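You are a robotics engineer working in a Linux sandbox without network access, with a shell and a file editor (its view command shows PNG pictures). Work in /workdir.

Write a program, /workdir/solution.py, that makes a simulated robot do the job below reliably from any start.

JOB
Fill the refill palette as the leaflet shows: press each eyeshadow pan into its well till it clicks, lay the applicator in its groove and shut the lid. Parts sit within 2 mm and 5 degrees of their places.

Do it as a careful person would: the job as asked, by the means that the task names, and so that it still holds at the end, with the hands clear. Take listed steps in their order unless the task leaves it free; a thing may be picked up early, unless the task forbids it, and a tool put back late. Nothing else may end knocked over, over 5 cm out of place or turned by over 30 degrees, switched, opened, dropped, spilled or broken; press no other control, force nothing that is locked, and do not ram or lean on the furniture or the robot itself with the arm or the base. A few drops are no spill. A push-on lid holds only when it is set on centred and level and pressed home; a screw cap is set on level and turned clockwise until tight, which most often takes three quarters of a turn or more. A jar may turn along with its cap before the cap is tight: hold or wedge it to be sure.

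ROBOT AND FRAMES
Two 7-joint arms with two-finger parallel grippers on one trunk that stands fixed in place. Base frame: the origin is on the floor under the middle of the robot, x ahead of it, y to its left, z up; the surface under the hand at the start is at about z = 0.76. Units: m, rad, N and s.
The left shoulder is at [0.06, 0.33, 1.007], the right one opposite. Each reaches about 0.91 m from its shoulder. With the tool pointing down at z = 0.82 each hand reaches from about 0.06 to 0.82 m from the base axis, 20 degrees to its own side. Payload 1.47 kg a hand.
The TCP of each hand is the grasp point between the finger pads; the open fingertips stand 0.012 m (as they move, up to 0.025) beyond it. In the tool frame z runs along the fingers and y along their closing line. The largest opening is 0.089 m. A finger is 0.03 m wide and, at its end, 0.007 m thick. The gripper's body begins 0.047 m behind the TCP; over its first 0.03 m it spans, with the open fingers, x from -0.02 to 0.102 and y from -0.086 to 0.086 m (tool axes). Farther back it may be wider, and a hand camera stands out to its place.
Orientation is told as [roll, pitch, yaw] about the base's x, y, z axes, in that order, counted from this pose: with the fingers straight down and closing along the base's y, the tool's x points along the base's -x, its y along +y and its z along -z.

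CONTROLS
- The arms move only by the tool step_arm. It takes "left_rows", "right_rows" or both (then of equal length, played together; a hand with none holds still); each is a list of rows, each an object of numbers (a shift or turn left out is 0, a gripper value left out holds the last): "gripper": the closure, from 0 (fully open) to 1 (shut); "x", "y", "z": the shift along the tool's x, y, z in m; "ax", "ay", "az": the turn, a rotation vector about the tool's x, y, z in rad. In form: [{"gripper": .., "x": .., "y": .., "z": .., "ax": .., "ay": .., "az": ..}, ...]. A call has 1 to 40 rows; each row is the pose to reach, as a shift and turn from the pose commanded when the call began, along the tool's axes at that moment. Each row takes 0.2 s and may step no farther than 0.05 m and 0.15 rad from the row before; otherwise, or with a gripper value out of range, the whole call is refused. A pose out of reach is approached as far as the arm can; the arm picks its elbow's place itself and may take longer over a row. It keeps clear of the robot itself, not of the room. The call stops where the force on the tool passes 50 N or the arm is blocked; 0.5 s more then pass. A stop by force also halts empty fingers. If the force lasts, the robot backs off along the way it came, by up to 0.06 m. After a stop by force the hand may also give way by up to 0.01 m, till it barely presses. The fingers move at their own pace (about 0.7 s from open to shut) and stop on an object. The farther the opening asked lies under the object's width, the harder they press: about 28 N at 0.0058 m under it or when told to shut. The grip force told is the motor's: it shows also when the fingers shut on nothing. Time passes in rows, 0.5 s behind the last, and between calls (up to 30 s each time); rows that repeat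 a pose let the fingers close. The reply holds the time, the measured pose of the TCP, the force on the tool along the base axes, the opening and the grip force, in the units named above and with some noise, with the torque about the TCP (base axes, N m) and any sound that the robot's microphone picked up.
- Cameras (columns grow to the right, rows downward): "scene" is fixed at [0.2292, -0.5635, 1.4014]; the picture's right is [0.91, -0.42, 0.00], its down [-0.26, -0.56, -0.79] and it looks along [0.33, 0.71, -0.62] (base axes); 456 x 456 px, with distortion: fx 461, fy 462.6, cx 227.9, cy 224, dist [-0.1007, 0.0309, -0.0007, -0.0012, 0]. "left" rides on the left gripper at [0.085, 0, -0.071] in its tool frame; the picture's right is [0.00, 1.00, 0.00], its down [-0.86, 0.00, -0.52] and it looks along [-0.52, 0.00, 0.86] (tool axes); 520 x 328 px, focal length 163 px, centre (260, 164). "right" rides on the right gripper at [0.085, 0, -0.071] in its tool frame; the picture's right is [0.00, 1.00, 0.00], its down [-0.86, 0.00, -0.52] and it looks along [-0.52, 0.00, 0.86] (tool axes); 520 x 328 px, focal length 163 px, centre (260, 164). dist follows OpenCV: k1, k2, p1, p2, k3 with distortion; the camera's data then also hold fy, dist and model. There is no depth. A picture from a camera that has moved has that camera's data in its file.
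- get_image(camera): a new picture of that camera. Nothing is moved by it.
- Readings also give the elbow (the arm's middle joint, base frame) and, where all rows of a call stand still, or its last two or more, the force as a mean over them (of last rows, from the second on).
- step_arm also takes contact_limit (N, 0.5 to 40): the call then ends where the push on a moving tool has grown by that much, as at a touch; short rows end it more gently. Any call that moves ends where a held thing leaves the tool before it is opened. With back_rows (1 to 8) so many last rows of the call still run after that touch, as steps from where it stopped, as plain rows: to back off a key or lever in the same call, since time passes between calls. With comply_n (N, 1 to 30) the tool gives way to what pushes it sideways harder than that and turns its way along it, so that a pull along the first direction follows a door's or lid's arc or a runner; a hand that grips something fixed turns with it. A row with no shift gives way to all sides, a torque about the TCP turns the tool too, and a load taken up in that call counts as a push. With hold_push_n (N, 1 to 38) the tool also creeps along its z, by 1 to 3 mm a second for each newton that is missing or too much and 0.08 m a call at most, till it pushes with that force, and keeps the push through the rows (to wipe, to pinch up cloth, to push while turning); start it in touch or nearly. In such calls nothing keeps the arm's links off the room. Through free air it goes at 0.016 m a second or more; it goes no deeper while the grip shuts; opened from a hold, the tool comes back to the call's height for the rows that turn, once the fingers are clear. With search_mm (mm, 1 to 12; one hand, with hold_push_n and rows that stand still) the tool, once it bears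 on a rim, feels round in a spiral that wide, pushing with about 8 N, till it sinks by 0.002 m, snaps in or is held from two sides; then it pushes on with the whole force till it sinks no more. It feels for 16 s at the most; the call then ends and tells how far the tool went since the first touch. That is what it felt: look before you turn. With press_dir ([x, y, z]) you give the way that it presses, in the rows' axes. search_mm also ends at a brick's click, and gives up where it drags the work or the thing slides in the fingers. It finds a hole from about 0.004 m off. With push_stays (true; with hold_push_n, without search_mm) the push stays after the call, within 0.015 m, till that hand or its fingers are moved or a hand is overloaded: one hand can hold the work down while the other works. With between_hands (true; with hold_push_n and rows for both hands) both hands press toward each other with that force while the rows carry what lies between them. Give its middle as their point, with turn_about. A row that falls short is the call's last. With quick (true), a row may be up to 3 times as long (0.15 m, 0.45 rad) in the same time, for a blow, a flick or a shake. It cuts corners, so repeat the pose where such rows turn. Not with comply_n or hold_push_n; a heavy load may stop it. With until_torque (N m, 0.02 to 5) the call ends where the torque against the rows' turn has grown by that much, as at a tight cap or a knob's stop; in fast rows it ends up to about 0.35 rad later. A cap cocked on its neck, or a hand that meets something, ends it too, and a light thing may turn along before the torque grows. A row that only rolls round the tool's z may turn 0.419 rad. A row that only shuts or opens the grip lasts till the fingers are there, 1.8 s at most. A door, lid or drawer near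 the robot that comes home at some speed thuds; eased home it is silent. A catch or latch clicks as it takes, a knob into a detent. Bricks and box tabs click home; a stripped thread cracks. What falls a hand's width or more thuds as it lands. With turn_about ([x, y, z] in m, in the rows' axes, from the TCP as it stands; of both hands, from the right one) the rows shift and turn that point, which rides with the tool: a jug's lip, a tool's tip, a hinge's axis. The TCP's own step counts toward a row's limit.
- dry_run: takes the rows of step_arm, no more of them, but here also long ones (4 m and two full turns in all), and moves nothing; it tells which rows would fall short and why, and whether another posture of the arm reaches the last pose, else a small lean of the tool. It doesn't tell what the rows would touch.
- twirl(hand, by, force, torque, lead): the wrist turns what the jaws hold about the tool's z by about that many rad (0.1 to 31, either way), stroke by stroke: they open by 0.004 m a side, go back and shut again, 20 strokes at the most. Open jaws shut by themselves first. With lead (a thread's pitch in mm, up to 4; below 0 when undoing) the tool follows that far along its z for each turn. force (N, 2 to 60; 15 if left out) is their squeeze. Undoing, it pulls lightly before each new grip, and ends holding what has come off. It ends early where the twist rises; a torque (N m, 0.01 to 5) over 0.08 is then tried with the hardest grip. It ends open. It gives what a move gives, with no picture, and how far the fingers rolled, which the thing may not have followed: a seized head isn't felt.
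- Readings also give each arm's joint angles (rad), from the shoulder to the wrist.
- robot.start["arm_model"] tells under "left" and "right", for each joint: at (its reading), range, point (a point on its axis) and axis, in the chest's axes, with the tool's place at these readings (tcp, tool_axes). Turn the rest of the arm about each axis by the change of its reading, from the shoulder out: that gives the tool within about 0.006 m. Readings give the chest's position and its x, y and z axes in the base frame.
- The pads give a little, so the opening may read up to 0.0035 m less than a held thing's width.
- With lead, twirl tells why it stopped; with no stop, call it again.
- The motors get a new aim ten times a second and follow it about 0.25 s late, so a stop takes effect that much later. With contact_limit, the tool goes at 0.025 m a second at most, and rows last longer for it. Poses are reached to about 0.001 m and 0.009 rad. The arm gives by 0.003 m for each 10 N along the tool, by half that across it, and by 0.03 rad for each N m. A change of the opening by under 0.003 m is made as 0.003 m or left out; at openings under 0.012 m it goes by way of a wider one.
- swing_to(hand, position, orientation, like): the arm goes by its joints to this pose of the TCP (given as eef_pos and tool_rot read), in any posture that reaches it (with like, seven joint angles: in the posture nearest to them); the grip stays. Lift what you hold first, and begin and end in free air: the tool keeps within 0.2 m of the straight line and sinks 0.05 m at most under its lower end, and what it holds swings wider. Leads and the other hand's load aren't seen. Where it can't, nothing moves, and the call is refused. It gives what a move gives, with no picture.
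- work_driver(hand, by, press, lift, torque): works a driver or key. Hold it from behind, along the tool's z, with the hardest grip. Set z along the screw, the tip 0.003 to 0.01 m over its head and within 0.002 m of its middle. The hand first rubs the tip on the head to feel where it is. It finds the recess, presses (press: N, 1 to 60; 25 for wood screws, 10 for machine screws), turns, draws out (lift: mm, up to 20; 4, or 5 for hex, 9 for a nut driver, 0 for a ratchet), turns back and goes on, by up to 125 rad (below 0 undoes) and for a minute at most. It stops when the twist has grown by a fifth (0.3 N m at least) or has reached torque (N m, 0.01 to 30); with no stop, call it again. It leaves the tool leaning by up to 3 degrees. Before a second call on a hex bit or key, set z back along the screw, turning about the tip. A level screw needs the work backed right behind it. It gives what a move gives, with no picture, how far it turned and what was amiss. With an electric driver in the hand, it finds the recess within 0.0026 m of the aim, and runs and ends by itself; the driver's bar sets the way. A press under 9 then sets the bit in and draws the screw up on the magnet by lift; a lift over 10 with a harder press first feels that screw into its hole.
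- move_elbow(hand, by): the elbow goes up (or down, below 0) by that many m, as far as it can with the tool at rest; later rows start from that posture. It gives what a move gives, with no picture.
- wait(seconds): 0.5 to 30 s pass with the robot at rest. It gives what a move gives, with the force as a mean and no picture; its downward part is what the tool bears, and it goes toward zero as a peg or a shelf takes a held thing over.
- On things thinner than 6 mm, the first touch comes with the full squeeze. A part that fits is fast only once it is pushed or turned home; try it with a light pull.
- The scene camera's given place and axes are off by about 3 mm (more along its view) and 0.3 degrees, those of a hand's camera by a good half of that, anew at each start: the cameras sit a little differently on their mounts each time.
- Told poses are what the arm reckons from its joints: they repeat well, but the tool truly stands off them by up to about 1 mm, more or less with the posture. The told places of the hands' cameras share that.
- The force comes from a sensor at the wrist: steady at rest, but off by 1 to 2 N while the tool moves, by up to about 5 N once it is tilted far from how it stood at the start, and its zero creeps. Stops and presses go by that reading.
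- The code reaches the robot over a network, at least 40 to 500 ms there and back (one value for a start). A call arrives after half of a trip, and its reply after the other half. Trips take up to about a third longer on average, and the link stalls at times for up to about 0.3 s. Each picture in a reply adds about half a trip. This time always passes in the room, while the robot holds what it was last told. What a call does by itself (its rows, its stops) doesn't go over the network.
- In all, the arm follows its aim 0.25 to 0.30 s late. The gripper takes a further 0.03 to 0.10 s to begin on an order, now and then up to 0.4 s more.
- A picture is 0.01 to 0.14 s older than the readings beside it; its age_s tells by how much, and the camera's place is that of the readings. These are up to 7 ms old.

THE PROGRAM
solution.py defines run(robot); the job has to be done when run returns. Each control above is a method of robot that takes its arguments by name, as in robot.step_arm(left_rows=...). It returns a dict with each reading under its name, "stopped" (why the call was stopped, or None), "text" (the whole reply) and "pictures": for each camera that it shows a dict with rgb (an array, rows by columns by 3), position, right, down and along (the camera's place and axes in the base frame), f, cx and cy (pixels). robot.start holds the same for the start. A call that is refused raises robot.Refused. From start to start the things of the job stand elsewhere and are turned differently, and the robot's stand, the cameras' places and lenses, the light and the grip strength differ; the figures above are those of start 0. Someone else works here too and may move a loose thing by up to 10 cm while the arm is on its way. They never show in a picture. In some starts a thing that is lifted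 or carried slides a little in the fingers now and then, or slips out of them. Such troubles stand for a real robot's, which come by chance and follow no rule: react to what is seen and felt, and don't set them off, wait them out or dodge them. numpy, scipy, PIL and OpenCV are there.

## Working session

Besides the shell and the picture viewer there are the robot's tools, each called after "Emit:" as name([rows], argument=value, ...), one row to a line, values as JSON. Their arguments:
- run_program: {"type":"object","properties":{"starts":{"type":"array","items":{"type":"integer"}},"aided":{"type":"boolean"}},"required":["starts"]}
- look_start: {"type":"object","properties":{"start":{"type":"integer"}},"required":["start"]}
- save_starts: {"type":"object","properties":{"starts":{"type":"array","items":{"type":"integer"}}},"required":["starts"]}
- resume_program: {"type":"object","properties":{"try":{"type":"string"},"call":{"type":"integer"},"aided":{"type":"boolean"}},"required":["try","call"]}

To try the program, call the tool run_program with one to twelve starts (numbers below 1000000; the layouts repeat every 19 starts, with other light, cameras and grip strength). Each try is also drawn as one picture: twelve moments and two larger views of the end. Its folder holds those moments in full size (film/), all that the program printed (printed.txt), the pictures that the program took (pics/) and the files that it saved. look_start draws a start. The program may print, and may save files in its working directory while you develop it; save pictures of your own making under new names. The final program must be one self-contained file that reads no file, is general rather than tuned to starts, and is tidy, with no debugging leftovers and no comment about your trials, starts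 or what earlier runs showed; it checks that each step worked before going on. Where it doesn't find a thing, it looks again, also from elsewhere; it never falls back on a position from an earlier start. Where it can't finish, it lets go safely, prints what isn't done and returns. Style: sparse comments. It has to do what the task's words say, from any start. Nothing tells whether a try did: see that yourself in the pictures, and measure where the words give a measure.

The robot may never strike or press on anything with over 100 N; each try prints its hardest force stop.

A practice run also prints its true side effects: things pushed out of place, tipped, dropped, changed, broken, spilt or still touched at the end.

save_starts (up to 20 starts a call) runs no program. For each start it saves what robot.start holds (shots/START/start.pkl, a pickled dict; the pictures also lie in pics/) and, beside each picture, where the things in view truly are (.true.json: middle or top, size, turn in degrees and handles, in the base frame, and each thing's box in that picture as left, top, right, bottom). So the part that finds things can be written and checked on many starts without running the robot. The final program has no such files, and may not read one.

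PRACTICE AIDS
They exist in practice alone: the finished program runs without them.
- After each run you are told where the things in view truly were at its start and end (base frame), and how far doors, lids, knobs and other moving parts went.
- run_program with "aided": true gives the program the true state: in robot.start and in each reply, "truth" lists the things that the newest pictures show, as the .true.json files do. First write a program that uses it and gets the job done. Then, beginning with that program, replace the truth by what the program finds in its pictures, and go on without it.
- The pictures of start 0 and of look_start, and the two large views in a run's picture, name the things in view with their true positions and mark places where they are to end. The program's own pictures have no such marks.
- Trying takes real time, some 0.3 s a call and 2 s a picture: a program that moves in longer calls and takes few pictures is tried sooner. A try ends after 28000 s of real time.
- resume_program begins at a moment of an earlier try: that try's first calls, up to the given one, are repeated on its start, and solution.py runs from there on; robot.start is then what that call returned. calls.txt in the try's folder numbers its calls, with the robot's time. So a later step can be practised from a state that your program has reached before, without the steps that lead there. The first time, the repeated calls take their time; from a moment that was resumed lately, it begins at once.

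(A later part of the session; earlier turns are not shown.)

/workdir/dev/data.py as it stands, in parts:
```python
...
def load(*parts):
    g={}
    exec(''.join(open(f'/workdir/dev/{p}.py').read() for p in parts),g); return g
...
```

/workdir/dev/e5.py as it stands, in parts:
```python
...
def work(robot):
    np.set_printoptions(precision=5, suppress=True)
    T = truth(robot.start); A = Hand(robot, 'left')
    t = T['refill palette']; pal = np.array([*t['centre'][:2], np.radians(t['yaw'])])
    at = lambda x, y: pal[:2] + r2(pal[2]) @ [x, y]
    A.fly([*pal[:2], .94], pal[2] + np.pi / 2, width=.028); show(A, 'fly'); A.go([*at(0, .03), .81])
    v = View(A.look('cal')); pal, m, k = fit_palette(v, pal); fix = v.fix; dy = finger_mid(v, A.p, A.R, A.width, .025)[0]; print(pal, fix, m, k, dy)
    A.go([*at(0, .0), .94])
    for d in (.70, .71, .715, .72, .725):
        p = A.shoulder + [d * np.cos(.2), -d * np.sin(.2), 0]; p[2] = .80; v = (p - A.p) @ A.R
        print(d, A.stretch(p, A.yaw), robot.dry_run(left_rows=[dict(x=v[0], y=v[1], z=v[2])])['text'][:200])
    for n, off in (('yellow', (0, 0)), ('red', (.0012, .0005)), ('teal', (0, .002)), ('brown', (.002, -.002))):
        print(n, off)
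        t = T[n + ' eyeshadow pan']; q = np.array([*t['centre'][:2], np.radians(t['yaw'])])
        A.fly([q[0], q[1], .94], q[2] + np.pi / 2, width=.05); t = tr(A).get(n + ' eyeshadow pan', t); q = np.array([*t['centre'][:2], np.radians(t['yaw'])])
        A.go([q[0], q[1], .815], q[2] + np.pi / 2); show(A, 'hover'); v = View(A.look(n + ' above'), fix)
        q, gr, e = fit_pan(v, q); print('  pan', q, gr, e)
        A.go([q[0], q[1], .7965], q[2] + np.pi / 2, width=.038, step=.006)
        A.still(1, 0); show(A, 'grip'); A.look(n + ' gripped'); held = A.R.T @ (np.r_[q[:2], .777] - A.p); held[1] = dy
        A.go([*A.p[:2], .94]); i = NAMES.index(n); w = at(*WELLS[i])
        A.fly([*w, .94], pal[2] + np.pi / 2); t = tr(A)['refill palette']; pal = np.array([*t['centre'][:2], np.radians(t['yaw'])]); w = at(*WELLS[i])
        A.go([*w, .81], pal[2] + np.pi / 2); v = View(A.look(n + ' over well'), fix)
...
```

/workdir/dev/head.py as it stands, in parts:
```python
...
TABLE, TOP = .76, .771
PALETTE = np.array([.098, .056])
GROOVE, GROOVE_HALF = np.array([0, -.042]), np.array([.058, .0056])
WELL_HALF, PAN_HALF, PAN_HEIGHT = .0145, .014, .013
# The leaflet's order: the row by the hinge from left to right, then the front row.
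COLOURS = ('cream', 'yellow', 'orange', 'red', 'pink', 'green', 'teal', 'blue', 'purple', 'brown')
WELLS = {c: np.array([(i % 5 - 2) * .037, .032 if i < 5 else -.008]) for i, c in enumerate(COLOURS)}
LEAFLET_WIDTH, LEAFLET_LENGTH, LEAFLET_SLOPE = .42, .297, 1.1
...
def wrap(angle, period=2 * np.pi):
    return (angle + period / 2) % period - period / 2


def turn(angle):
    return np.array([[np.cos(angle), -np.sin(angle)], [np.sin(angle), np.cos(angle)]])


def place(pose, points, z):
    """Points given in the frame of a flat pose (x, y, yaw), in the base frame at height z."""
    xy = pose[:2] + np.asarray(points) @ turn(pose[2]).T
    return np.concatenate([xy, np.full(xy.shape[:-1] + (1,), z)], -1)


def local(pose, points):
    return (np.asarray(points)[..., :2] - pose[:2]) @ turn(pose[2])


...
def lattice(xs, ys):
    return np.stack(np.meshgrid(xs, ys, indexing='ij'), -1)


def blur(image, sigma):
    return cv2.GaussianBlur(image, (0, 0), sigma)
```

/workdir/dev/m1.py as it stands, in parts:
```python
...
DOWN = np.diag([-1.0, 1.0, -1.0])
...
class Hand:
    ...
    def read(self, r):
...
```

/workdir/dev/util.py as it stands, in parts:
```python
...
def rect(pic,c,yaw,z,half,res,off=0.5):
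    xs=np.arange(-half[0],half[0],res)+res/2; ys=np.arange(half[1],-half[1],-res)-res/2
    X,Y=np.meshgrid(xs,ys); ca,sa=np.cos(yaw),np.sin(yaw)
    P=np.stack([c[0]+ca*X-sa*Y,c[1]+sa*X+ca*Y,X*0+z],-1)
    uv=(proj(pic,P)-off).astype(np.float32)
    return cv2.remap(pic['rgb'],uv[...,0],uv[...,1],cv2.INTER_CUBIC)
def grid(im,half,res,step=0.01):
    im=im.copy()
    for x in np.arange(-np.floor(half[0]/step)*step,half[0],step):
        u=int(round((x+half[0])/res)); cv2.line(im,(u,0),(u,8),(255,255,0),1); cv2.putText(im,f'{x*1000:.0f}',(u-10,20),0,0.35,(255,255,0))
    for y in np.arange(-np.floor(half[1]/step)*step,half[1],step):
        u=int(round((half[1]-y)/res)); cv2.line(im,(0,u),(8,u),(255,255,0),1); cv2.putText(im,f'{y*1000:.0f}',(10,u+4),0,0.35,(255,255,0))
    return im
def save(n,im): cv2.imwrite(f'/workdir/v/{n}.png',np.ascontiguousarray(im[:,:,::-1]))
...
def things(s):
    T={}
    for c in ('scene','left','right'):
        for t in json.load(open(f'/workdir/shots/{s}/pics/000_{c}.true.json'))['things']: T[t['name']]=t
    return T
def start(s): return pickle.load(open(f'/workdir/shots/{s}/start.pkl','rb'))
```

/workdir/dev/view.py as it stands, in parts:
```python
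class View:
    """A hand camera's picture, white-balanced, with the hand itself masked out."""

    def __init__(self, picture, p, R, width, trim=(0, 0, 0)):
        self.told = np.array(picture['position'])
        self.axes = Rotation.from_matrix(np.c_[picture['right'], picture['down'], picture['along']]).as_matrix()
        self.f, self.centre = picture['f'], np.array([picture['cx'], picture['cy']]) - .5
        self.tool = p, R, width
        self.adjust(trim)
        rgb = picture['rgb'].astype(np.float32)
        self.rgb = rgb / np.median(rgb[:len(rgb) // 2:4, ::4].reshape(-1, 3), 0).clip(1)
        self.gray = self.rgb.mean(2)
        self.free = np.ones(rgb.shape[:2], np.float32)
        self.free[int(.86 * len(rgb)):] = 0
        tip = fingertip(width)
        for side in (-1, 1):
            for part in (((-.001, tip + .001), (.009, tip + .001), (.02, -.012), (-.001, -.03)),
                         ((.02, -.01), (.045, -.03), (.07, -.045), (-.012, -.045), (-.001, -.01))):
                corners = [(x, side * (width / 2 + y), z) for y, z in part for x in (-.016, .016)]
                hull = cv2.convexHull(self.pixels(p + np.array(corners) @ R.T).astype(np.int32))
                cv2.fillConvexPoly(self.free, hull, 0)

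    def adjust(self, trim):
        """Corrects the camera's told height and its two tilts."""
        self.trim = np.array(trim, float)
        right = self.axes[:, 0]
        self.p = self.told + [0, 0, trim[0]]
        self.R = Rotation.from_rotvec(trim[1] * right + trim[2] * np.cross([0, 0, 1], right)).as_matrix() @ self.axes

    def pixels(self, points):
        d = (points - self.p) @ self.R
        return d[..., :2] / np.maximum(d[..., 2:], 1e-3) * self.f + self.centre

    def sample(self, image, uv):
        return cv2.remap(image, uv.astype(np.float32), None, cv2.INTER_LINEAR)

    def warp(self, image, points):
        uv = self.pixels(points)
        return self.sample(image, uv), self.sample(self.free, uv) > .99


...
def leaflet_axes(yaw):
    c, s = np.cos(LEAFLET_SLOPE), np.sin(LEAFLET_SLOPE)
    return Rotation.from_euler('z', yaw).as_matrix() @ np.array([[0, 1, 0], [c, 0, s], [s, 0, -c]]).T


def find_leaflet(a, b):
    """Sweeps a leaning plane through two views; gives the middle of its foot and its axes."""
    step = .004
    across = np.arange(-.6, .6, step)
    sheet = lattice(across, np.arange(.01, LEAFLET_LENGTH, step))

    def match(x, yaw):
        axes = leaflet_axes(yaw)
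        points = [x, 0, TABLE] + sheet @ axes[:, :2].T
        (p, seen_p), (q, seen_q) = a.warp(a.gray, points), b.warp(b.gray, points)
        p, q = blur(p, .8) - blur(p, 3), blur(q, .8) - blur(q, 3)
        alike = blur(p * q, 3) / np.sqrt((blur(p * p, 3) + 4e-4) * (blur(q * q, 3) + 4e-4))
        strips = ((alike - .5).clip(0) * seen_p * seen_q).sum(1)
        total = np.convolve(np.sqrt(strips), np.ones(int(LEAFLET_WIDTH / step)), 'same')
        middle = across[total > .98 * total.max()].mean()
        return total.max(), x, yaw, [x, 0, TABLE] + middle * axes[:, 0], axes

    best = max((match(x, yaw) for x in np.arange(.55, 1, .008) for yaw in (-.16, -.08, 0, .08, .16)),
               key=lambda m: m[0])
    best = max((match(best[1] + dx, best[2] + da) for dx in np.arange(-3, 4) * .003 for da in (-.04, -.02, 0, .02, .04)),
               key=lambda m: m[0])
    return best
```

View /workdir/v/a.png

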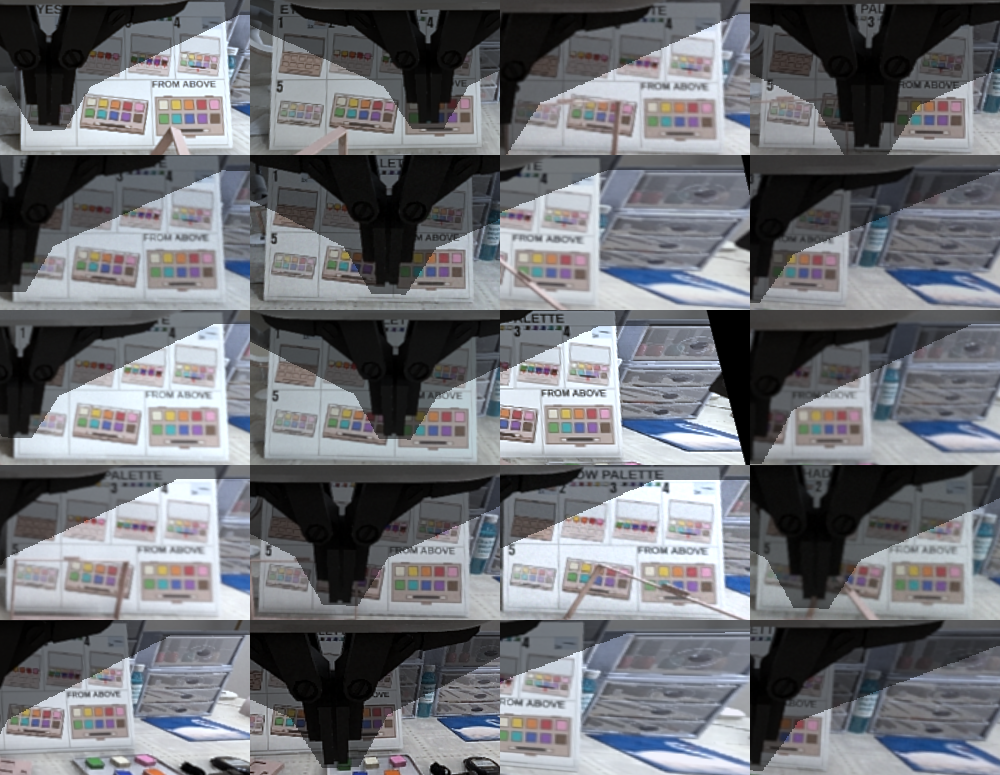

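```bash
cd /workdir; python - <<'E'
s=open('dev/view.py').read()
a=s.index("        for side in (-1, 1):"); b=s.index("    def adjust")
s=s[:a]+'''        for side in (-1, 1):
            for part in (((0, tip), (.008, tip), (.019, -.012), (0, -.03)),
                         ((.019, -.008), (.026, -.024), (.046, -.034), (.046, -.045), (-.005, -.045))):
                corners = [(x, side * (width / 2 + y), z) for y, z in part for x in (-.015, .016)]
                hull = cv2.convexHull(self.pixels(p + np.array(corners) @ R.T).round().astype(np.int32))
                cv2.fillConvexPoly(self.free, hull, 0)
        self.free = cv2.erode(self.free, np.ones((3, 3)))

'''+s[b:]
a=s.index("def find_leaflet")
s=s[:a]+'''def find_leaflet(pairs):
    """Sweeps a leaning plane through pairs of views; gives the middle of its foot and its axes."""
    step = .004
    across = np.arange(-.6, .6, step)
    sheet = lattice(across, np.arange(.01, LEAFLET_LENGTH, step))

    def match(x, yaw):
        axes = leaflet_axes(yaw)
        points = [x, 0, TABLE] + sheet @ axes[:, :2].T
        strips = 0
        for pair in pairs:
            (p, seen_p), (q, seen_q) = (view.warp(view.gray, points) for view in pair)
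            p, q = (np.gradient(blur(image, 1), axis=0) for image in (p, q))
            alike = blur(p * q, 3) / np.sqrt((blur(p * p, 3) + 1e-4) * (blur(q * q, 3) + 1e-4))
            strips += ((alike - .6).clip(0) * seen_p * seen_q).sum(1)
        total = np.convolve(np.sqrt(strips), np.ones(int(LEAFLET_WIDTH / step)), 'same')
        middle = across[total >= .98 * total.max()].mean()
        return total.max(), x, yaw, [x, 0, TABLE] + middle * axes[:, 0], axes

    best = max((match(x, yaw) for x in np.arange(.55, 1, .008) for yaw in (-.1, -.05, 0, .05, .1)),
               key=lambda m: m[0])
    return max((match(best[1] + dx, best[2] + da) for dx in np.arange(-2, 3) * .003 for da in (-.02, 0, .02)),
               key=lambda m: m[0])
'''
open('dev/view.py','w').write(s)
E
cat > t.py <<'E'
from dev.data import *
globals().update(load('head','view'))
ims=[]
for s in range(19,29):
    L=log('009',s); V=[View(r['pictures'][r['side']],*r['arm']) for t,r in L]
    t0=time.time()
    for pairs in ([V[:2]],[V[2:]],[V[:2],V[2:]]):
        b=find_leaflet(pairs); print(s,np.round(b[0]),np.round(b[2],2),np.round(b[3][:2],3),end=' | ')
    print()
L=log('008',11)
for t,r in [L[0],L[2],L[-1]]+[x for x in L if x[0]=='app high']+[log('009',19)[0]]:
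    v=View(r['pictures'][r['side']],*r['arm']); im=(v.rgb*140).clip(0,255); im[...,0]+=60*(1-v.free); ims.append(im[128:])
d=start(0); v=View(d['pictures']['left'],np.array(d['left_eef_pos']),DOWN,.089); im=(v.rgb*140).clip(0,255); im[...,0]+=60*(1-v.free); ims.append(im[128:])
save('a',np.hstack([np.vstack(ims[:3]),np.vstack(ims[3:])]).clip(0,255).astype(np.uint8))
E
python t.py
```

```text
19 165.0 -0.02 [ 0.676 -0.078] | 19 144.0 -0.02 [ 0.677 -0.03 ] | 19 232.0 -0.02 [ 0.677 -0.06 ] | 
20 137.0 0.03 [ 0.716 -0.094] | 20 136.0 0.03 [ 0.713 -0.108] | 20 203.0 0.03 [ 0.716 -0.102] | 
21 200.0 0.03 [ 0.675 -0.082] | 21 184.0 0.03 [ 0.677 -0.12 ] | 21 281.0 0.03 [ 0.676 -0.092] | 
22 128.0 0 [ 0.731 -0.16 ] | 22 158.0 0.02 [ 0.732 -0.202] | 22 204.0 0 [ 0.731 -0.174] | 
23 31.0 -0.1 [ 0.751 -0.147] | 23 62.0 0 [ 0.822 -0.13 ] | 23 75.0 0 [ 0.825 -0.12 ] | 
24 67.0 0 [ 0.785 -0.162] | 24 104.0 0 [ 0.79  -0.172] | 24 124.0 0.02 [ 0.788 -0.176] | 
25 71.0 0 [ 0.777 -0.126] | 25 112.0 0 [ 0.777 -0.144] | 25 135.0 0 [ 0.777 -0.138] | 
26 103.0 -0.02 [ 0.777 -0.164] | 26 134.0 -0.02 [ 0.776 -0.182] | 26 177.0 -0.02 [ 0.777 -0.174] | 
27 111.0 0 [ 0.734 -0.166] | 27 164.0 0.05 [ 0.739 -0.352] | 27 187.0 0 [ 0.734 -0.204] | 
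28 85.0 0 [ 0.782 -0.122] | 28 100.0 0 [ 0.785 -0.132] | 28 143.0 0 [ 0.782 -0.128] | 
```

View /workdir/v/a.png

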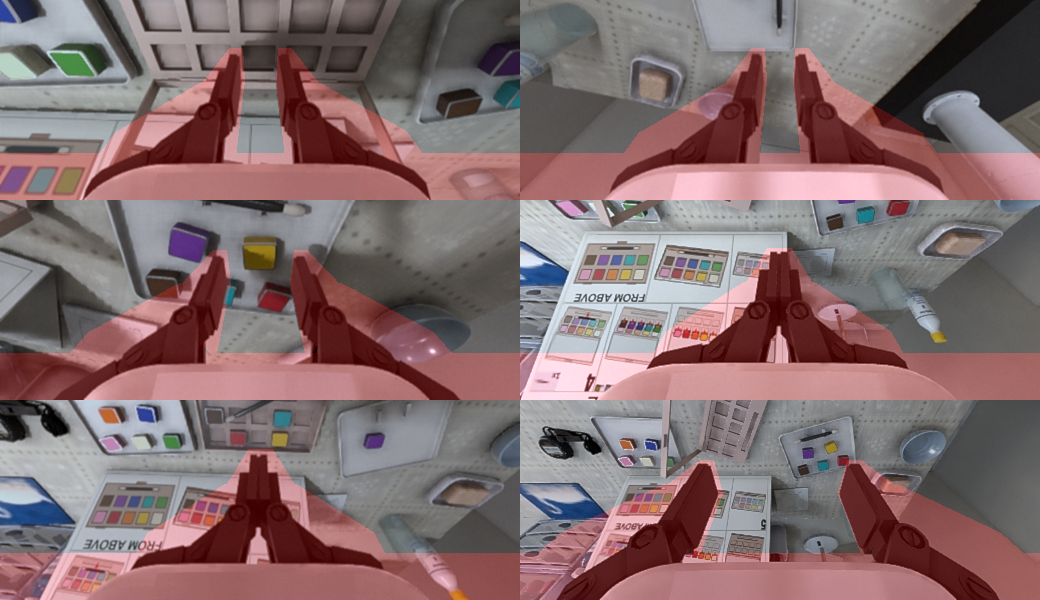

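```bash
cd /workdir; python - <<'E'
s=open('dev/view.py').read()
s=s.replace('''(((0, tip), (.008, tip), (.019, -.012), (0, -.03)),
                         ((.019, -.008), (.026, -.024), (.046, -.034), (.046, -.045), (-.005, -.045)))''','''(((0, tip), (.007, tip), (.012, -.012), (-.001, -.03)),
                         ((.012, -.012), (.034, -.034), (.034, -.045), (-.003, -.045)))''')
open('dev/view.py','w').write(s)
E
cat > t.py <<'E'
from dev.data import *
globals().update(load('head','view'))
import matplotlib; matplotlib.use('Agg'); import matplotlib.pyplot as plt
D={}
for s in range(19,29):
    T=things(s%19)
    for t,r in log('009',s):
        v=View(r['pictures'][r['side']],*r['arm'])
        def col(P):
            c,ok=v.warp(v.rgb,P); 
            return np.median(c.reshape(-1,3),0) if ok.all() else None
        for c in COLOURS:
            t=T[c+' eyeshadow pan']
            if (t['centre'][1]>0)!=(r['side']=='left'): continue
            D.setdefault(c,[]).append(col(place(np.r_[t['centre'][:2],0],lattice(*[np.arange(-.006,.007,.002)]*2),.777)))
        t=T['refill palette']; pose=np.r_[t['centre'][:2],np.radians(t['yaw'])]
        D.setdefault('palette',[]).append(col(place(pose,lattice(np.r_[-.085:-.065:.004,.065:.085:.004],np.arange(-.048,-.03,.002)),.771)))
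        t=T['orange eyeshadow pan']; D.setdefault('tray',[]).append(col(place(np.r_[t['centre'][:2],0],lattice(np.arange(-.06,-.04,.002),np.arange(0,.05,.002)),.764)))
fig,ax=plt.subplots(1,2,figsize=(15,7))
for k,L in D.items():
    L=np.array([x for x in L if x is not None]); print(k,len(L),np.round(np.median(L,0),2),np.round(L.std(0),2))
    c=(L*.62).clip(0,1); S=L.sum(1)
    ax[0].scatter((L[:,0]-L[:,1])/S,(L[:,0]+L[:,1]-2*L[:,2])/S/1.73,c=c,edgecolors='k'); 
    ax[1].scatter((L[:,0]-L[:,1])/S,(L[:,0]+L[:,1]-2*L[:,2])/S/1.73,c=c,edgecolors='k')
ax[1].set_xlim(-.05,.15); ax[1].set_ylim(-.1,.1); plt.tight_layout(); plt.savefig('v/a.png',dpi=70)
E
python t.py
```

```text
Traceback (most recent call last):
  File "/workdir/t.py", line 3, in <module>
    import matplotlib; matplotlib.use('Agg'); import matplotlib.pyplot as plt
    ^^^^^^^^^^^^^^^^^
ModuleNotFoundError: No module named 'matplotlib'
```

View /workdir/v/a.png

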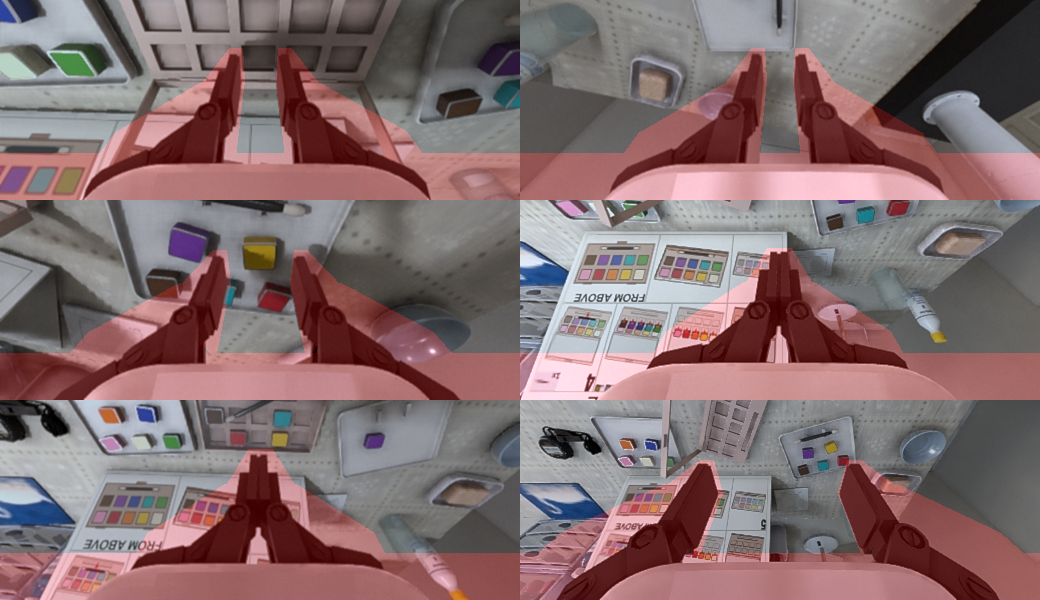

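```bash
cd /workdir; python - <<'E'
s=open('t.py').read()
s=s.replace("import matplotlib; matplotlib.use('Agg'); import matplotlib.pyplot as plt\n","")
s=s[:s.index("fig,ax")]+'''
np.set_printoptions(precision=3,suppress=True)
for k,L in D.items():
    L=np.array([x for x in L if x is not None]); S=L.sum(1)
    C=np.c_[(L[:,0]-L[:,1])/S,(L[:,0]+L[:,1]-2*L[:,2])/S/1.73,S/3]
    print(f'{k:8s}',len(L),np.median(L,0),'med',np.median(C,0),'min',C.min(0),'max',C.max(0))
'''
open('t.py','w').write(s)
E
python t.py
```

```text
yellow   20 [1.222 1.041 0.25 ] med [0.073 0.404 0.837] min [0.062 0.308 0.756] max [0.078 0.435 0.934]
red      20 [0.924 0.25  0.315] med [0.456 0.211 0.497] min [0.361 0.164 0.428] max [0.484 0.234 0.548]
teal     19 [0.191 0.901 1.007] med [-0.345 -0.252  0.702] min [-0.359 -0.267  0.644] max [-0.289 -0.216  0.794]
purple   20 [0.66  0.366 0.98 ] med [ 0.146 -0.268  0.669] min [ 0.134 -0.282  0.605] max [ 0.155 -0.245  0.773]
brown    15 [0.456 0.324 0.265] med [0.122 0.135 0.346] min [0.105 0.114 0.316] max [0.13  0.158 0.413]
palette  39 [1.127 1.05  1.081] med [0.031 0.013 1.086] min [ 0.019 -0.001  0.858] max [0.042 0.025 1.334]
tray     36 [1.246 1.289 1.357] med [-0.011 -0.026  1.296] min [-0.024 -0.04   1.166] max [-0.003 -0.012  1.638]
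cream    19 [1.258 1.258 1.195] med [-0.003  0.018  1.237] min [-0.022  0.01   1.189] max [0.003 0.024 1.324]
orange   20 [1.183 0.642 0.295] med [0.259 0.337 0.708] min [0.229 0.27  0.683] max [0.272 0.362 0.76 ]
pink     20 [1.25  0.834 1.128] med [ 0.129 -0.03   1.067] min [ 0.106 -0.039  1.032] max [ 0.137 -0.02   1.139]
green    18 [0.424 0.823 0.411] med [-0.243  0.15   0.555] min [-0.258  0.039  0.536] max [-0.002  0.171  0.779]
blue     20 [0.269 0.402 0.967] med [-0.082 -0.445  0.546] min [-0.087 -0.46   0.512] max [-0.071 -0.412  0.59 ]
```

```bash
cd /workdir; cat > t.py <<'E'
from dev.data import *
from util import rect,grid
globals().update(load('head','view'))
L=log('008',11); ims=[]; raw=[]
for t,r in L:
    if t.startswith('app'):
        a=tru(r).get('eyeshadow applicator'); pic=r['pictures'][r['side']]
        print(t,r['arm'][0],a and (a['centre'],a['yaw']))
        raw.append(cv2.resize(pic['rgb'][90:290,190:330],None,fx=2,fy=2,interpolation=cv2.INTER_CUBIC))
        if a and t in('app above','app gripped','app high'): ims.append(grid(rect(pic,a['centre'],np.radians(a['yaw']),a['centre'][2],(.07,.015),.0001),(.07,.015),.0001))
save('a',np.vstack(ims+[np.hstack(raw)]))
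E
python t.py
```

```text
app high [0.5711 0.2058 0.939 ] ([0.571, 0.205, 0.775], -70.0)
app above [0.5708 0.2053 0.8294] ([0.571, 0.205, 0.775], -70.0)
app gripped [0.5708 0.2046 0.7989] ([0.571, 0.205, 0.775], -70.0)
app lifted [0.5707 0.2037 0.9403] ([0.571, 0.204, 0.917], -70.0)
app over [ 0.5565 -0.0211  0.8065] ([0.557, -0.021, 0.783], -89.0)
```

View /workdir/v/a.png

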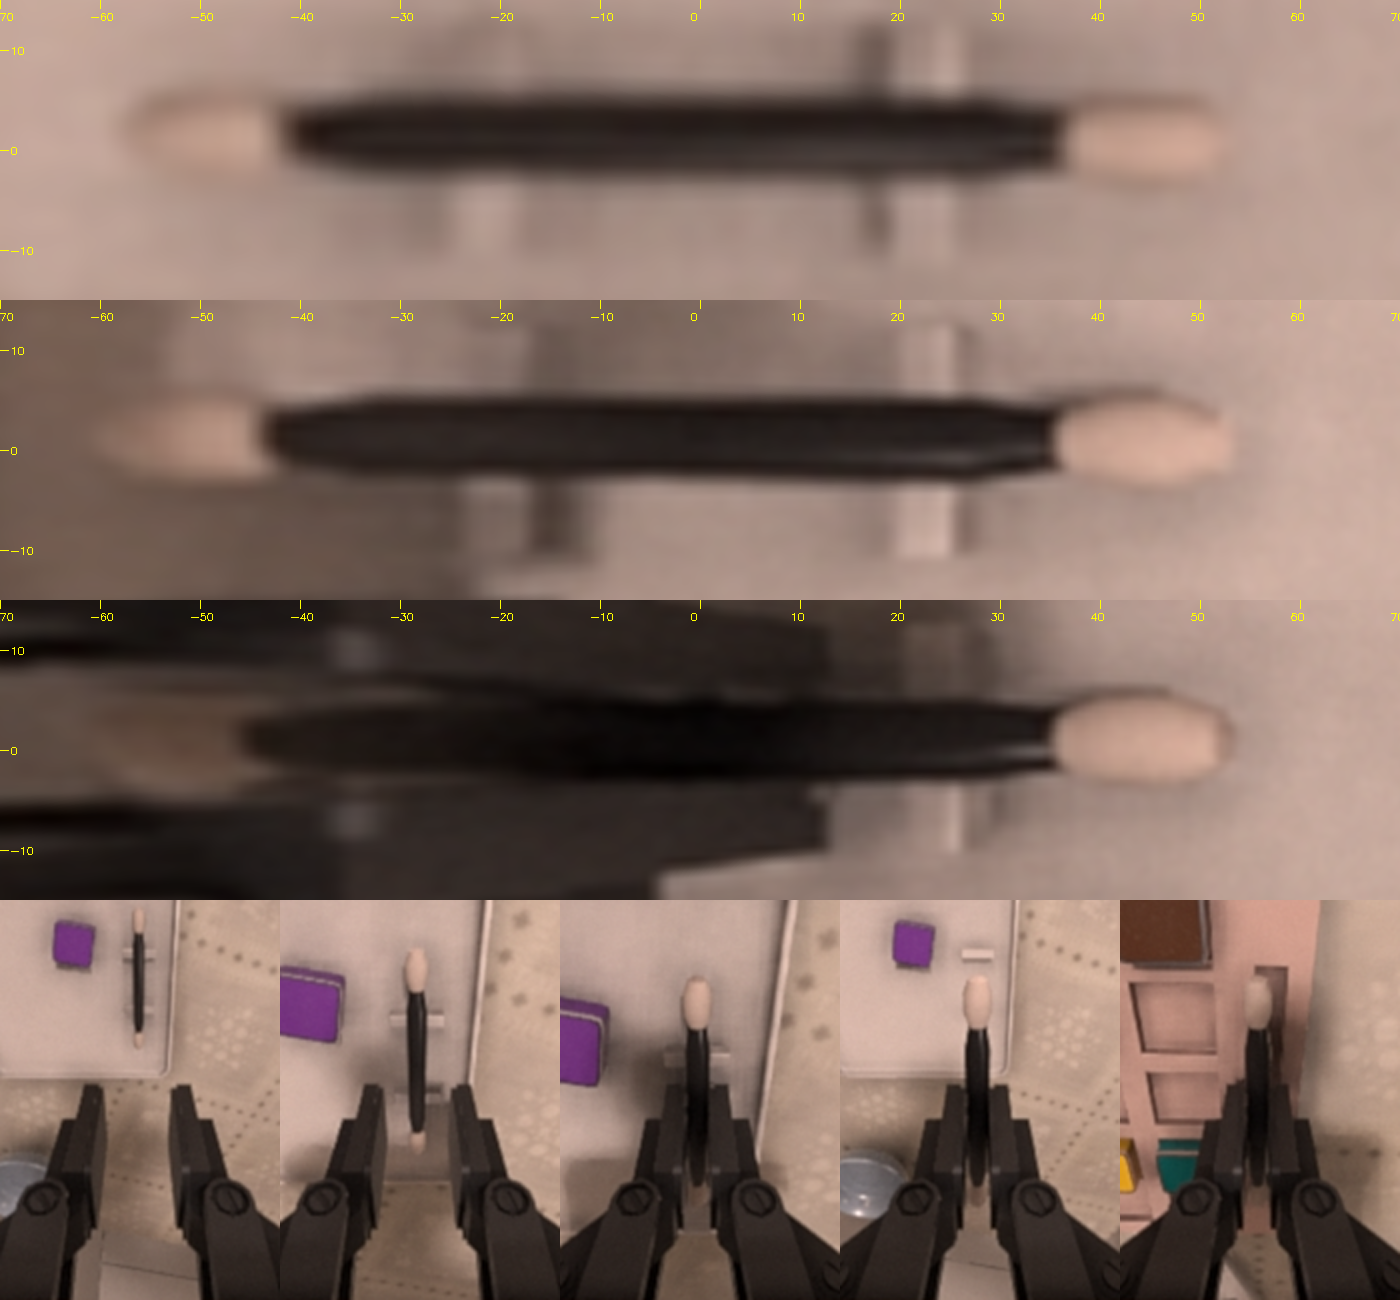

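```bash
cd /workdir; python - <<'E'
s=open('dev/head.py').read()
s=s.replace('''    xy = pose[:2] + np.asarray(points) @ turn(pose[2]).T
    return np.concatenate([xy, np.full(xy.shape[:-1] + (1,), z)], -1)''','''    xy = pose[:2] + np.asarray(points) @ turn(pose[2]).T
    return np.concatenate([xy, np.broadcast_to(z, xy.shape[:-1])[..., None]], -1)''')
s=s.replace('''COLOURS = ('cream', 'yellow', 'orange', 'red', 'pink', 'green', 'teal', 'blue', 'purple', 'brown')
''','''COLOURS = {'cream': (1.26, 1.26, 1.19), 'yellow': (1.22, 1.04, .24), 'orange': (1.18, .63, .28),
           'red': (.92, .24, .30), 'pink': (1.25, .83, 1.13), 'green': (.42, .82, .41), 'teal': (.18, .9, 1.),
           'blue': (.26, .4, .97), 'purple': (.66, .36, .98), 'brown': (.45, .32, .26)}
''').replace("# The leaflet's order: the row by the hinge from left to right, then the front row.","# Tints relative to the tablecloth, in the leaflet's order: the row by the hinge, then the front row.")
open('dev/head.py','w').write(s)
s=open('dev/view.py').read()
s=s.replace("def __init__(self, picture, p, R, width, trim=(0, 0, 0)):","def __init__(self, picture, p, R, width, trim=(0, 0, 0), white=None):")
s=s.replace("""        self.rgb = rgb / np.median(rgb[:len(rgb) // 2:4, ::4].reshape(-1, 3), 0).clip(1)
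""","""        self.white = np.median(rgb[:len(rgb) // 2:4, ::4].reshape(-1, 3), 0).clip(1) if white is None else white
        self.rgb = rgb / self.white
""")
s=s.replace("""                hull = cv2.convexHull(self.pixels(p + np.array(corners) @ R.T).round().astype(np.int32))
                cv2.fillConvexPoly(self.free, hull, 0)
        self.free = cv2.erode(self.free, np.ones((3, 3)))
""","""                self.hide(p + np.array(corners) @ R.T)

    def hide(self, corners):
        hull = cv2.convexHull(self.pixels(corners).round().clip(-2000, 2000).astype(np.int32))
        cv2.fillConvexPoly(self.free, hull, 0)
        cv2.polylines(self.free, [hull], True, 0, 2)
""")
open('dev/view.py','w').write(s)
E
cat > dev/find.py <<'E'


def outline(centre, half, z, weight, step=.002, margin=.003):
    """Rows of x, y, z, outward normal and the colour weights of a signal that rises outward."""
    rows = []
    for axis in (0, 1):
        length = half[1 - axis] - margin
        for sign in (-1, 1):
            normal = np.eye(2)[axis] * sign
            for u in np.linspace(-length, length, int(2 * length / step) + 2):
                rows.append([*(centre + normal * half + normal[::-1] * u), z, *normal, *weight])
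    return np.array(rows)


def fit_edges(view, pose, edges, spans, faint, play=None):
    """Draws a flat pose onto the picture's edges; with play, the camera's trim too.

    Gives the pose and the number and share of the visible edge points that agree with it."""
    trim = view.trim
    x = np.r_[pose, trim] if play else np.array(pose, float)

    def project(x, rows, shift=0):
        if play:
            view.adjust(x[3:])
        return view.pixels(place(x[:3], rows[:, :2] + shift, rows[:, 2]))

    for span in spans:
        uv = project(x, edges)
        along = project(x, edges, edges[:, [4, 3]] * [-.001, .001]) - uv
        normal = along[:, ::-1] * [1, -1] / np.linalg.norm(along, axis=1, keepdims=True).clip(1e-9)
        normal *= np.sign(((project(x, edges, edges[:, 3:5] * .001) - uv) * normal).sum(1, keepdims=True))
        offsets = np.arange(-span - 1.5, span + 1.55, .1)
        line = uv[:, None] + normal[:, None] * offsets[:, None]
        profile = (view.sample(view.rgb, line) * edges[:, None, 5:]).sum(2)
        slope = 10 * gaussian_filter1d(profile, 5, axis=1, order=1)[:, 15:-15]
        peak = (slope * (1 - .3 * (offsets[15:-15] / span) ** 2)).argmax(1)
        seen = view.sample(view.free, line).min(1) > .99
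        ok = seen & (peak > 0) & (peak < slope.shape[1] - 1) & (slope.max(1) > faint)
        if ok.sum() < 12:
            view.adjust(trim)
            return np.array(pose), 0, 0.
        found = (uv + normal * offsets[15 + peak][:, None])[ok]

        def misses(x):
            miss = ((project(x, edges[ok]) - found) * normal[ok]).sum(1)
            return np.r_[miss, (x[3:] - trim) / play] if play else np.r_[miss, (x - pose) / [.05, .05, 1]]

        fit = least_squares(misses, x, loss='cauchy', f_scale=span / 5, x_scale=[.001, .001, .01, .001, .01, .01][:len(x)])
        x = fit.x
    agree = (abs(misses(x)[:-3]) < .6).sum()
    return x[:3], agree, agree / seen.sum()


def palette_edges(view, pose, filled):
    bright = np.full(3, 1 / 3)
    rim = outline(np.zeros(2), PALETTE, TOP, (-2, 2, 0), .003, .008)
    facing = ((local(pose, view.p) - rim[:, :2]) * rim[:, 3:5]).sum(1) > 0
    rim[facing, 2] = TABLE
    parts = [rim[rim[:, 4] < .5]]
    parts += [outline(WELLS[c], np.full(2, WELL_HALF), TOP, bright) for c in WELLS if c not in filled]
    if 'applicator' not in filled:
        parts.append(outline(GROOVE, GROOVE_HALF, TOP, bright))
    return np.vstack(parts)


def block(pose, centre, half, low, high):
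    corners = centre + lattice([-1, 1], [-1, 1]).reshape(-1, 2) * half
    return np.vstack([place(pose, corners, z) for z in (low, high)])


def match_palette(view, filled, centre, radius, yaws, step):
    """The flat pose near centre where the wells, the groove and the pink top match best."""
    n = int(.115 / step)
    axis = np.arange(-n - int(radius / step), n + int(radius / step) + 1) * step
    rgb, seen = view.warp(view.rgb, place(np.r_[centre, 0], lattice(axis, axis), TOP))
    gray = np.log(blur(rgb.mean(2), .0012 / step) + .1)
    slope = np.stack(np.gradient(gray, step), -1)
    slope /= np.hypot(np.linalg.norm(slope, axis=2, keepdims=True), 25)
    redness = (rgb[..., 0] - rgb[..., 1]) / (rgb.sum(2) + .1)
    pink = np.interp(redness, [.008, .022, .06, .09], [-1, 1, 1, 0])
    seen = cv2.erode(seen.astype(np.uint8), np.ones((3, 3)))
    image = (np.dstack([slope, pink]) * seen[..., None]).astype(np.float32)
    edges = palette_edges(view, np.r_[centre, 0], filled)
    edges = edges[edges[:, 5] > 0]
    cells = lattice(*[np.arange(-n, n + 1) * step] * 2)
    best = []
    for yaw in yaws:
        model = np.zeros((2 * n + 1, 2 * n + 1, 3), np.float32)
        i, j = (edges[:, :2] @ turn(yaw).T / step + n).round().astype(int).T
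        np.add.at(model, (i, j), np.c_[edges[:, 3:5] @ turn(yaw).T, 0 * i])
        inside = cells @ turn(yaw)
        beyond = (abs(inside) - PALETTE).max(2)
        model[..., 2] = ((beyond < 0) - 2. * (beyond > .004) * (beyond < .016) * (inside[..., 1] < .04)) * step ** 2 * 6e3
        score = cv2.matchTemplate(image, model, cv2.TM_CCORR)
        i, j = np.unravel_index(score.argmax(), score.shape)
        best.append((score[i, j], np.r_[centre + axis[[i + n, j + n]], yaw]))
    return max(best, key=lambda b: b[0])


def fit_palette(view, pose, filled, play=None):
    free = view.free.copy()
    for colour in set(filled) & set(WELLS):
        view.hide(block(pose, WELLS[colour], PAN_HALF, TOP, TOP + .008))
    result = fit_edges(view, pose, palette_edges(view, pose, filled), (3, 2, 1.5), .015, play)
    view.free = free
    return result


def chroma(rgb):
    r, g, b = np.moveaxis(np.asarray(rgb), -1, 0)
    total = r + g + b + .02
    return np.stack([(r - g) / total, (r + g - 2 * b) / total / 1.73, np.log(total)], -1)


def likeness(rgb, colour):
    tint = chroma(COLOURS[colour])
    spread = .022 + .16 * np.hypot(*tint[:2])
    miss = (chroma(rgb) - tint) / [spread, spread, .5]
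    return np.exp(-.5 * (miss ** 2).sum(-1))


def match_pan(view, colour, centre, radius, z, allowed):
    """The best square of that colour near centre: its score and flat pose."""
    step = .0015
    cells = lattice(*[np.arange(-radius - .02, radius + .02, step)] * 2)
    best = []
    for yaw in np.arange(0, 90, 10) * np.pi / 180:
        points = place(np.r_[centre, yaw], cells, z)
        rgb, seen = view.warp(view.rgb, points)
        sides, alike = [], []
        for axis, size in ((0, (13, 1)), (1, (1, 13))):
            strip = cv2.blur(rgb, size)
            for sign in (-1, 1):
                inner = np.roll(strip, 7 * sign, axis)
                change = [np.linalg.norm(np.roll(strip, k * sign, axis) - inner, axis=2) for k in (9, 10, 11)]
                sides.append(np.max(change, 0) / (np.linalg.norm(inner, axis=2) + .2))
                alike.append(np.roll(likeness(strip, colour), 6 * sign, axis))
        middle = cv2.blur(rgb, (11, 11))
        grain = np.sqrt((cv2.blur(rgb * rgb, (13, 13)) - cv2.blur(rgb, (13, 13)) ** 2).sum(2).clip(0))
        even = np.exp(-(grain / (np.linalg.norm(middle, axis=2) + .2) / .12) ** 2)
        score = np.tanh(np.array(sides) / .2).prod(0) ** .5 * np.sqrt(np.min(alike, 0) * likeness(middle, colour)) * even
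        score *= (cv2.blur(seen.astype(np.float32), (17, 17)) > .9) * (np.linalg.norm(cells, axis=2) < radius)
        score *= allowed(points)
        k = np.unravel_index(score.argmax(), score.shape)
        best.append((score[k], np.r_[points[k][:2], yaw]))
    return max(best, key=lambda b: b[0])


def fit_pan(view, pose, z):
    top = view.warp(view.rgb, place(pose, lattice(*[np.linspace(-.007, .007, 8)] * 2), z))[0].mean((0, 1))
    hue = top - top.mean()
    vivid = np.linalg.norm(hue) > .1 * np.linalg.norm(top)
    weight = -hue / np.linalg.norm(hue) ** 2 if vivid else -top / (top @ top)
    return fit_edges(view, pose, outline(np.zeros(2), np.full(2, .013), z, weight, .001, .004), (3, 2, 1.5), .02)


def match_applicator(view, centre, radius, z, allowed):
    """The best dark handle with two light tips near centre: its score and flat pose."""
    step = .0015
    cells = lattice(*[np.arange(-radius - .06, radius + .06, step)] * 2)
    best = []
    for yaw in np.arange(0, 180, 4) * np.pi / 180:
        points = place(np.r_[centre, yaw], cells, z)
        gray, seen = view.warp(view.gray, points)
        gray = np.where(seen, np.log(gray + .15), np.float32(-1.5))
        strip, spot = cv2.blur(gray, (3, 21)), cv2.blur(gray, (3, 5))
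        handle = np.max([np.roll(strip, k, 0) for k in (-13, 0, 13)], 0)
        beside = np.min([np.roll(strip, (k, m), (0, 1)) for k in (-10, 10) for m in (-6, 6)], 0)
        tips = np.minimum(np.roll(spot, 30, 0), np.roll(spot, -30, 0))
        score = np.sqrt((beside - handle).clip(0) * (tips - handle).clip(0))
        score *= allowed(points) * (np.linalg.norm(cells, axis=2) < radius) * seen
        k = np.unravel_index(score.argmax(), score.shape)
        best.append((score[k], np.r_[points[k][:2], yaw]))
    return max(best, key=lambda b: b[0])


def fit_applicator(view, pose, z):
    bright = np.full(3, 1 / 3)
    sides = outline(np.zeros(2), np.array([.03, .0042]), z, bright)
    ends = outline(np.zeros(2), np.array([.0386, .002]), z + .0028, bright, .0003, .001)
    return fit_edges(view, pose, np.vstack([sides[sides[:, 3] == 0], ends[ends[:, 4] == 0]]), (4, 2, 1.5), .02)
E
cat > t.py <<'E'
from dev.data import *
globals().update(load('head','view','find'))
np.set_printoptions(precision=1,suppress=True,linewidth=200)
X0=dict(zip(range(19,29),(0.676, 0.716, 0.675, 0.731, 0.825, 0.788, 0.777, 0.777, 0.734, 0.782)))
def err(p,t,per=360): return np.r_[(p[:2]-t['centre'][:2])*1000,wrap(np.degrees(p[2])-t['yaw'],per)]
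for s in range(19,29):
    T=things(s%19); out=''; t0=time.time()
    for t,r in log('009',s):
        v=View(r['pictures'][r['side']],*r['arm'])
        sc,p=match_palette(v,(),np.array([.58,0]),.25,np.radians(np.arange(0,360,4)),.002)
        q,n,sh=fit_palette(v,p,())
        out+=f" | {sc:.0f} {err(q,T['refill palette'])} {n} {sh:.2f}"
    print(s,out,round(time.time()-t0,1))
E
python t.py
```

```text
19  | 599 [-2.2 -1.3  0.1] 615 0.91 | 472 [ 35.  -16.9   0.4] 507 0.67 | 672 [-2.5 -1.3 -0. ] 629 0.82 | 454 [  -8.3  -25.1 -179.6] 548 0.72 5.2
20  | 631 [-0.6 -2.6  0.4] 675 0.87 | 636 [1.7 2.3 0.1] 630 0.82 | 498 [-0.9 -2.1  0.5] 582 0.75 | 452 [2.1 1.9 0.1] 509 0.66 5.2
21  | 618 [-0.  -0.3 -0.4] 559 0.77 | 669 [-1.8 -0.9 -0.6] 661 0.91 | 597 [-0.4 -0.9 -0.3] 511 0.66 | 685 [-2.3 -2.  -0.8] 678 0.88 5.2
22  | 583 [ 2.6  0.9 -0.4] 631 0.82 | 653 [-1.5 -1.2 -0.3] 696 0.90 | 539 [ 3.5 -0.2 -0.6] 596 0.77 | 617 [-1.9 -0.6 -0.8] 710 0.92 5.3
23  | 666 [ 1.4 -0.7 -0.1] 725 0.94 | 528 [-1.6  0.1  0.1] 549 0.71 | 551 [ 0.9 -0.3 -0.2] 628 0.84 | 510 [-2.2  0.6  0.1] 554 0.72 5.2
24  | 648 [ 0.6  2.1 -0.3] 670 0.87 | 667 [ 4.4 -1.8 -0.6] 708 0.92 | 588 [ 0.5  1.7 -0.2] 637 0.83 | 569 [ 4.9 -1.7 -0.7] 655 0.85 4.9
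25  | 690 [-2.5  0.3 -0.1] 701 0.91 | 499 [-3.7 -4.9  0.2] 473 0.61 | 652 [-3.2 -0.1 -0.3] 712 0.92 | 487 [-4.1 -4.2  0.1] 498 0.65 4.8
26  | 522 [-1.4 -1.  -0.3] 490 0.63 | 697 [-0.9 -1.2 -0.5] 678 0.88 | 563 [-1.3 -0.8 -0.4] 551 0.71 | 641 [-1.3 -0.6 -0.7] 707 0.92 4.7
27  | 594 [ 0.1  2.  -0.5] 640 0.83 | 691 [ 3.  -2.  -0.7] 693 0.90 | 610 [ 0.4  1.7 -0.6] 583 0.76 | 668 [ 2.2 -1.6 -0.6] 704 0.91 5.1
28  | 606 [-0.4 -0.1 -0.3] 682 0.88 | 648 [ 1.3 -3.2 -0.2] 691 0.90 | 670 [-0.8  0.3 -0.4] 753 0.98 | 599 [ 1.6 -3.  -0.3] 671 0.87 5.0
```

```bash
cd /workdir; cat > t.py <<'E'
from dev.data import *
globals().update(load('head','view','find'))
np.set_printoptions(precision=1,suppress=True,linewidth=200)
X0=dict(zip(range(19,29),(0.676, 0.716, 0.675, 0.731, 0.825, 0.788, 0.777, 0.777, 0.734, 0.782)))
def err(p,t,per=360): return np.r_[(p[:2]-t['centre'][:2])*1000,wrap(np.degrees(p[2])-t['yaw'],per)]
for s in range(19,29):
    T=things(s%19); out=''; t0=time.time()
    V=[View(r['pictures'][r['side']],*r['arm']) for t,r in log('009',s)]
    allowed=lambda P:(P[...,0]<X0[s]-.01)|(P[...,1]>.15)
    for c in list(COLOURS)+['app']:
        R=[]
        for v in V:
            cen=np.array([.6,v.p[1]*1.1])
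            sc,p=match_pan(v,c,cen,.27,.777,allowed) if c!='app' else match_applicator(v,cen,.27,.775,allowed)
            e=err(p,T[c+' eyeshadow pan' if c!='app' else 'eyeshadow applicator'],90 if c!='app' else 180); R.append((sc,np.hypot(*e[:2]),e[2]))
        R=np.array(R); good=R[:,1]<12
        out+=f" {c[:3]} {R[good,0].max(initial=0):.2f}/{R[~good,0].max(initial=0):.2f}"
    print(s,out,round(time.time()-t0,1),flush=True)
E
timeout 550 python t.py
```

```text
19  cre 0.77/0.25 yel 0.82/0.08 ora 0.90/0.06 red 0.85/0.04 pin 0.70/0.03 gre 0.86/0.00 tea 0.73/0.00 blu 0.94/0.01 pur 0.89/0.00 bro 0.89/0.00 app 0.91/0.54 42.9
20  cre 0.83/0.26 yel 0.66/0.06 ora 0.84/0.06 red 0.47/0.06 pin 0.77/0.02 gre 0.87/0.00 tea 0.53/0.00 blu 0.92/0.01 pur 0.82/0.00 bro 0.48/0.01 app 0.81/0.55 42.3
21  cre 0.78/0.29 yel 0.70/0.08 ora 0.88/0.07 red 0.62/0.05 pin 0.61/0.02 gre 0.78/0.00 tea 0.65/0.00 blu 0.94/0.00 pur 0.74/0.00 bro 0.67/0.01 app 0.90/0.50 38.2
22  cre 0.71/0.22 yel 0.66/0.08 ora 0.65/0.07 red 0.52/0.03 pin 0.59/0.02 gre 0.77/0.00 tea 0.53/0.00 blu 0.85/0.01 pur 0.78/0.00 bro 0.41/0.00 app 0.69/0.65 37.2
23  cre 0.85/0.18 yel 0.50/0.05 ora 0.72/0.07 red 0.47/0.05 pin 0.77/0.03 gre 0.00/0.00 tea 0.50/0.00 blu 0.84/0.01 pur 0.70/0.00 bro 0.59/0.00 app 0.82/0.72 36.7
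24  cre 0.82/0.25 yel 0.48/0.06 ora 0.75/0.06 red 0.35/0.05 pin 0.78/0.03 gre 0.43/0.00 tea 0.44/0.00 blu 0.81/0.01 pur 0.74/0.00 bro 0.49/0.00 app 0.85/0.60 36.7
25  cre 0.70/0.21 yel 0.42/0.05 ora 0.58/0.06 red 0.35/0.04 pin 0.67/0.03 gre 0.60/0.00 tea 0.28/0.00 blu 0.77/0.00 pur 0.73/0.00 bro 0.04/0.01 app 0.79/0.58 39.3
26  cre 0.76/0.25 yel 0.77/0.04 ora 0.53/0.08 red 0.83/0.04 pin 0.71/0.02 gre 0.48/0.00 tea 0.47/0.00 blu 0.55/0.01 pur 0.81/0.00 bro 0.00/0.11 app 0.68/0.66 34.7
27  cre 0.68/0.22 yel 0.73/0.05 ora 0.45/0.06 red 0.75/0.03 pin 0.63/0.02 gre 0.59/0.00 tea 0.73/0.00 blu 0.61/0.01 pur 0.81/0.00 bro 0.30/0.00 app 0.67/0.31 35.4
28  cre 0.83/0.26 yel 0.53/0.05 ora 0.75/0.06 red 0.46/0.06 pin 0.68/0.03 gre 0.71/0.00 tea 0.55/0.00 blu 0.83/0.01 pur 0.73/0.00 bro 0.69/0.01 app 0.91/0.67 36.0
```

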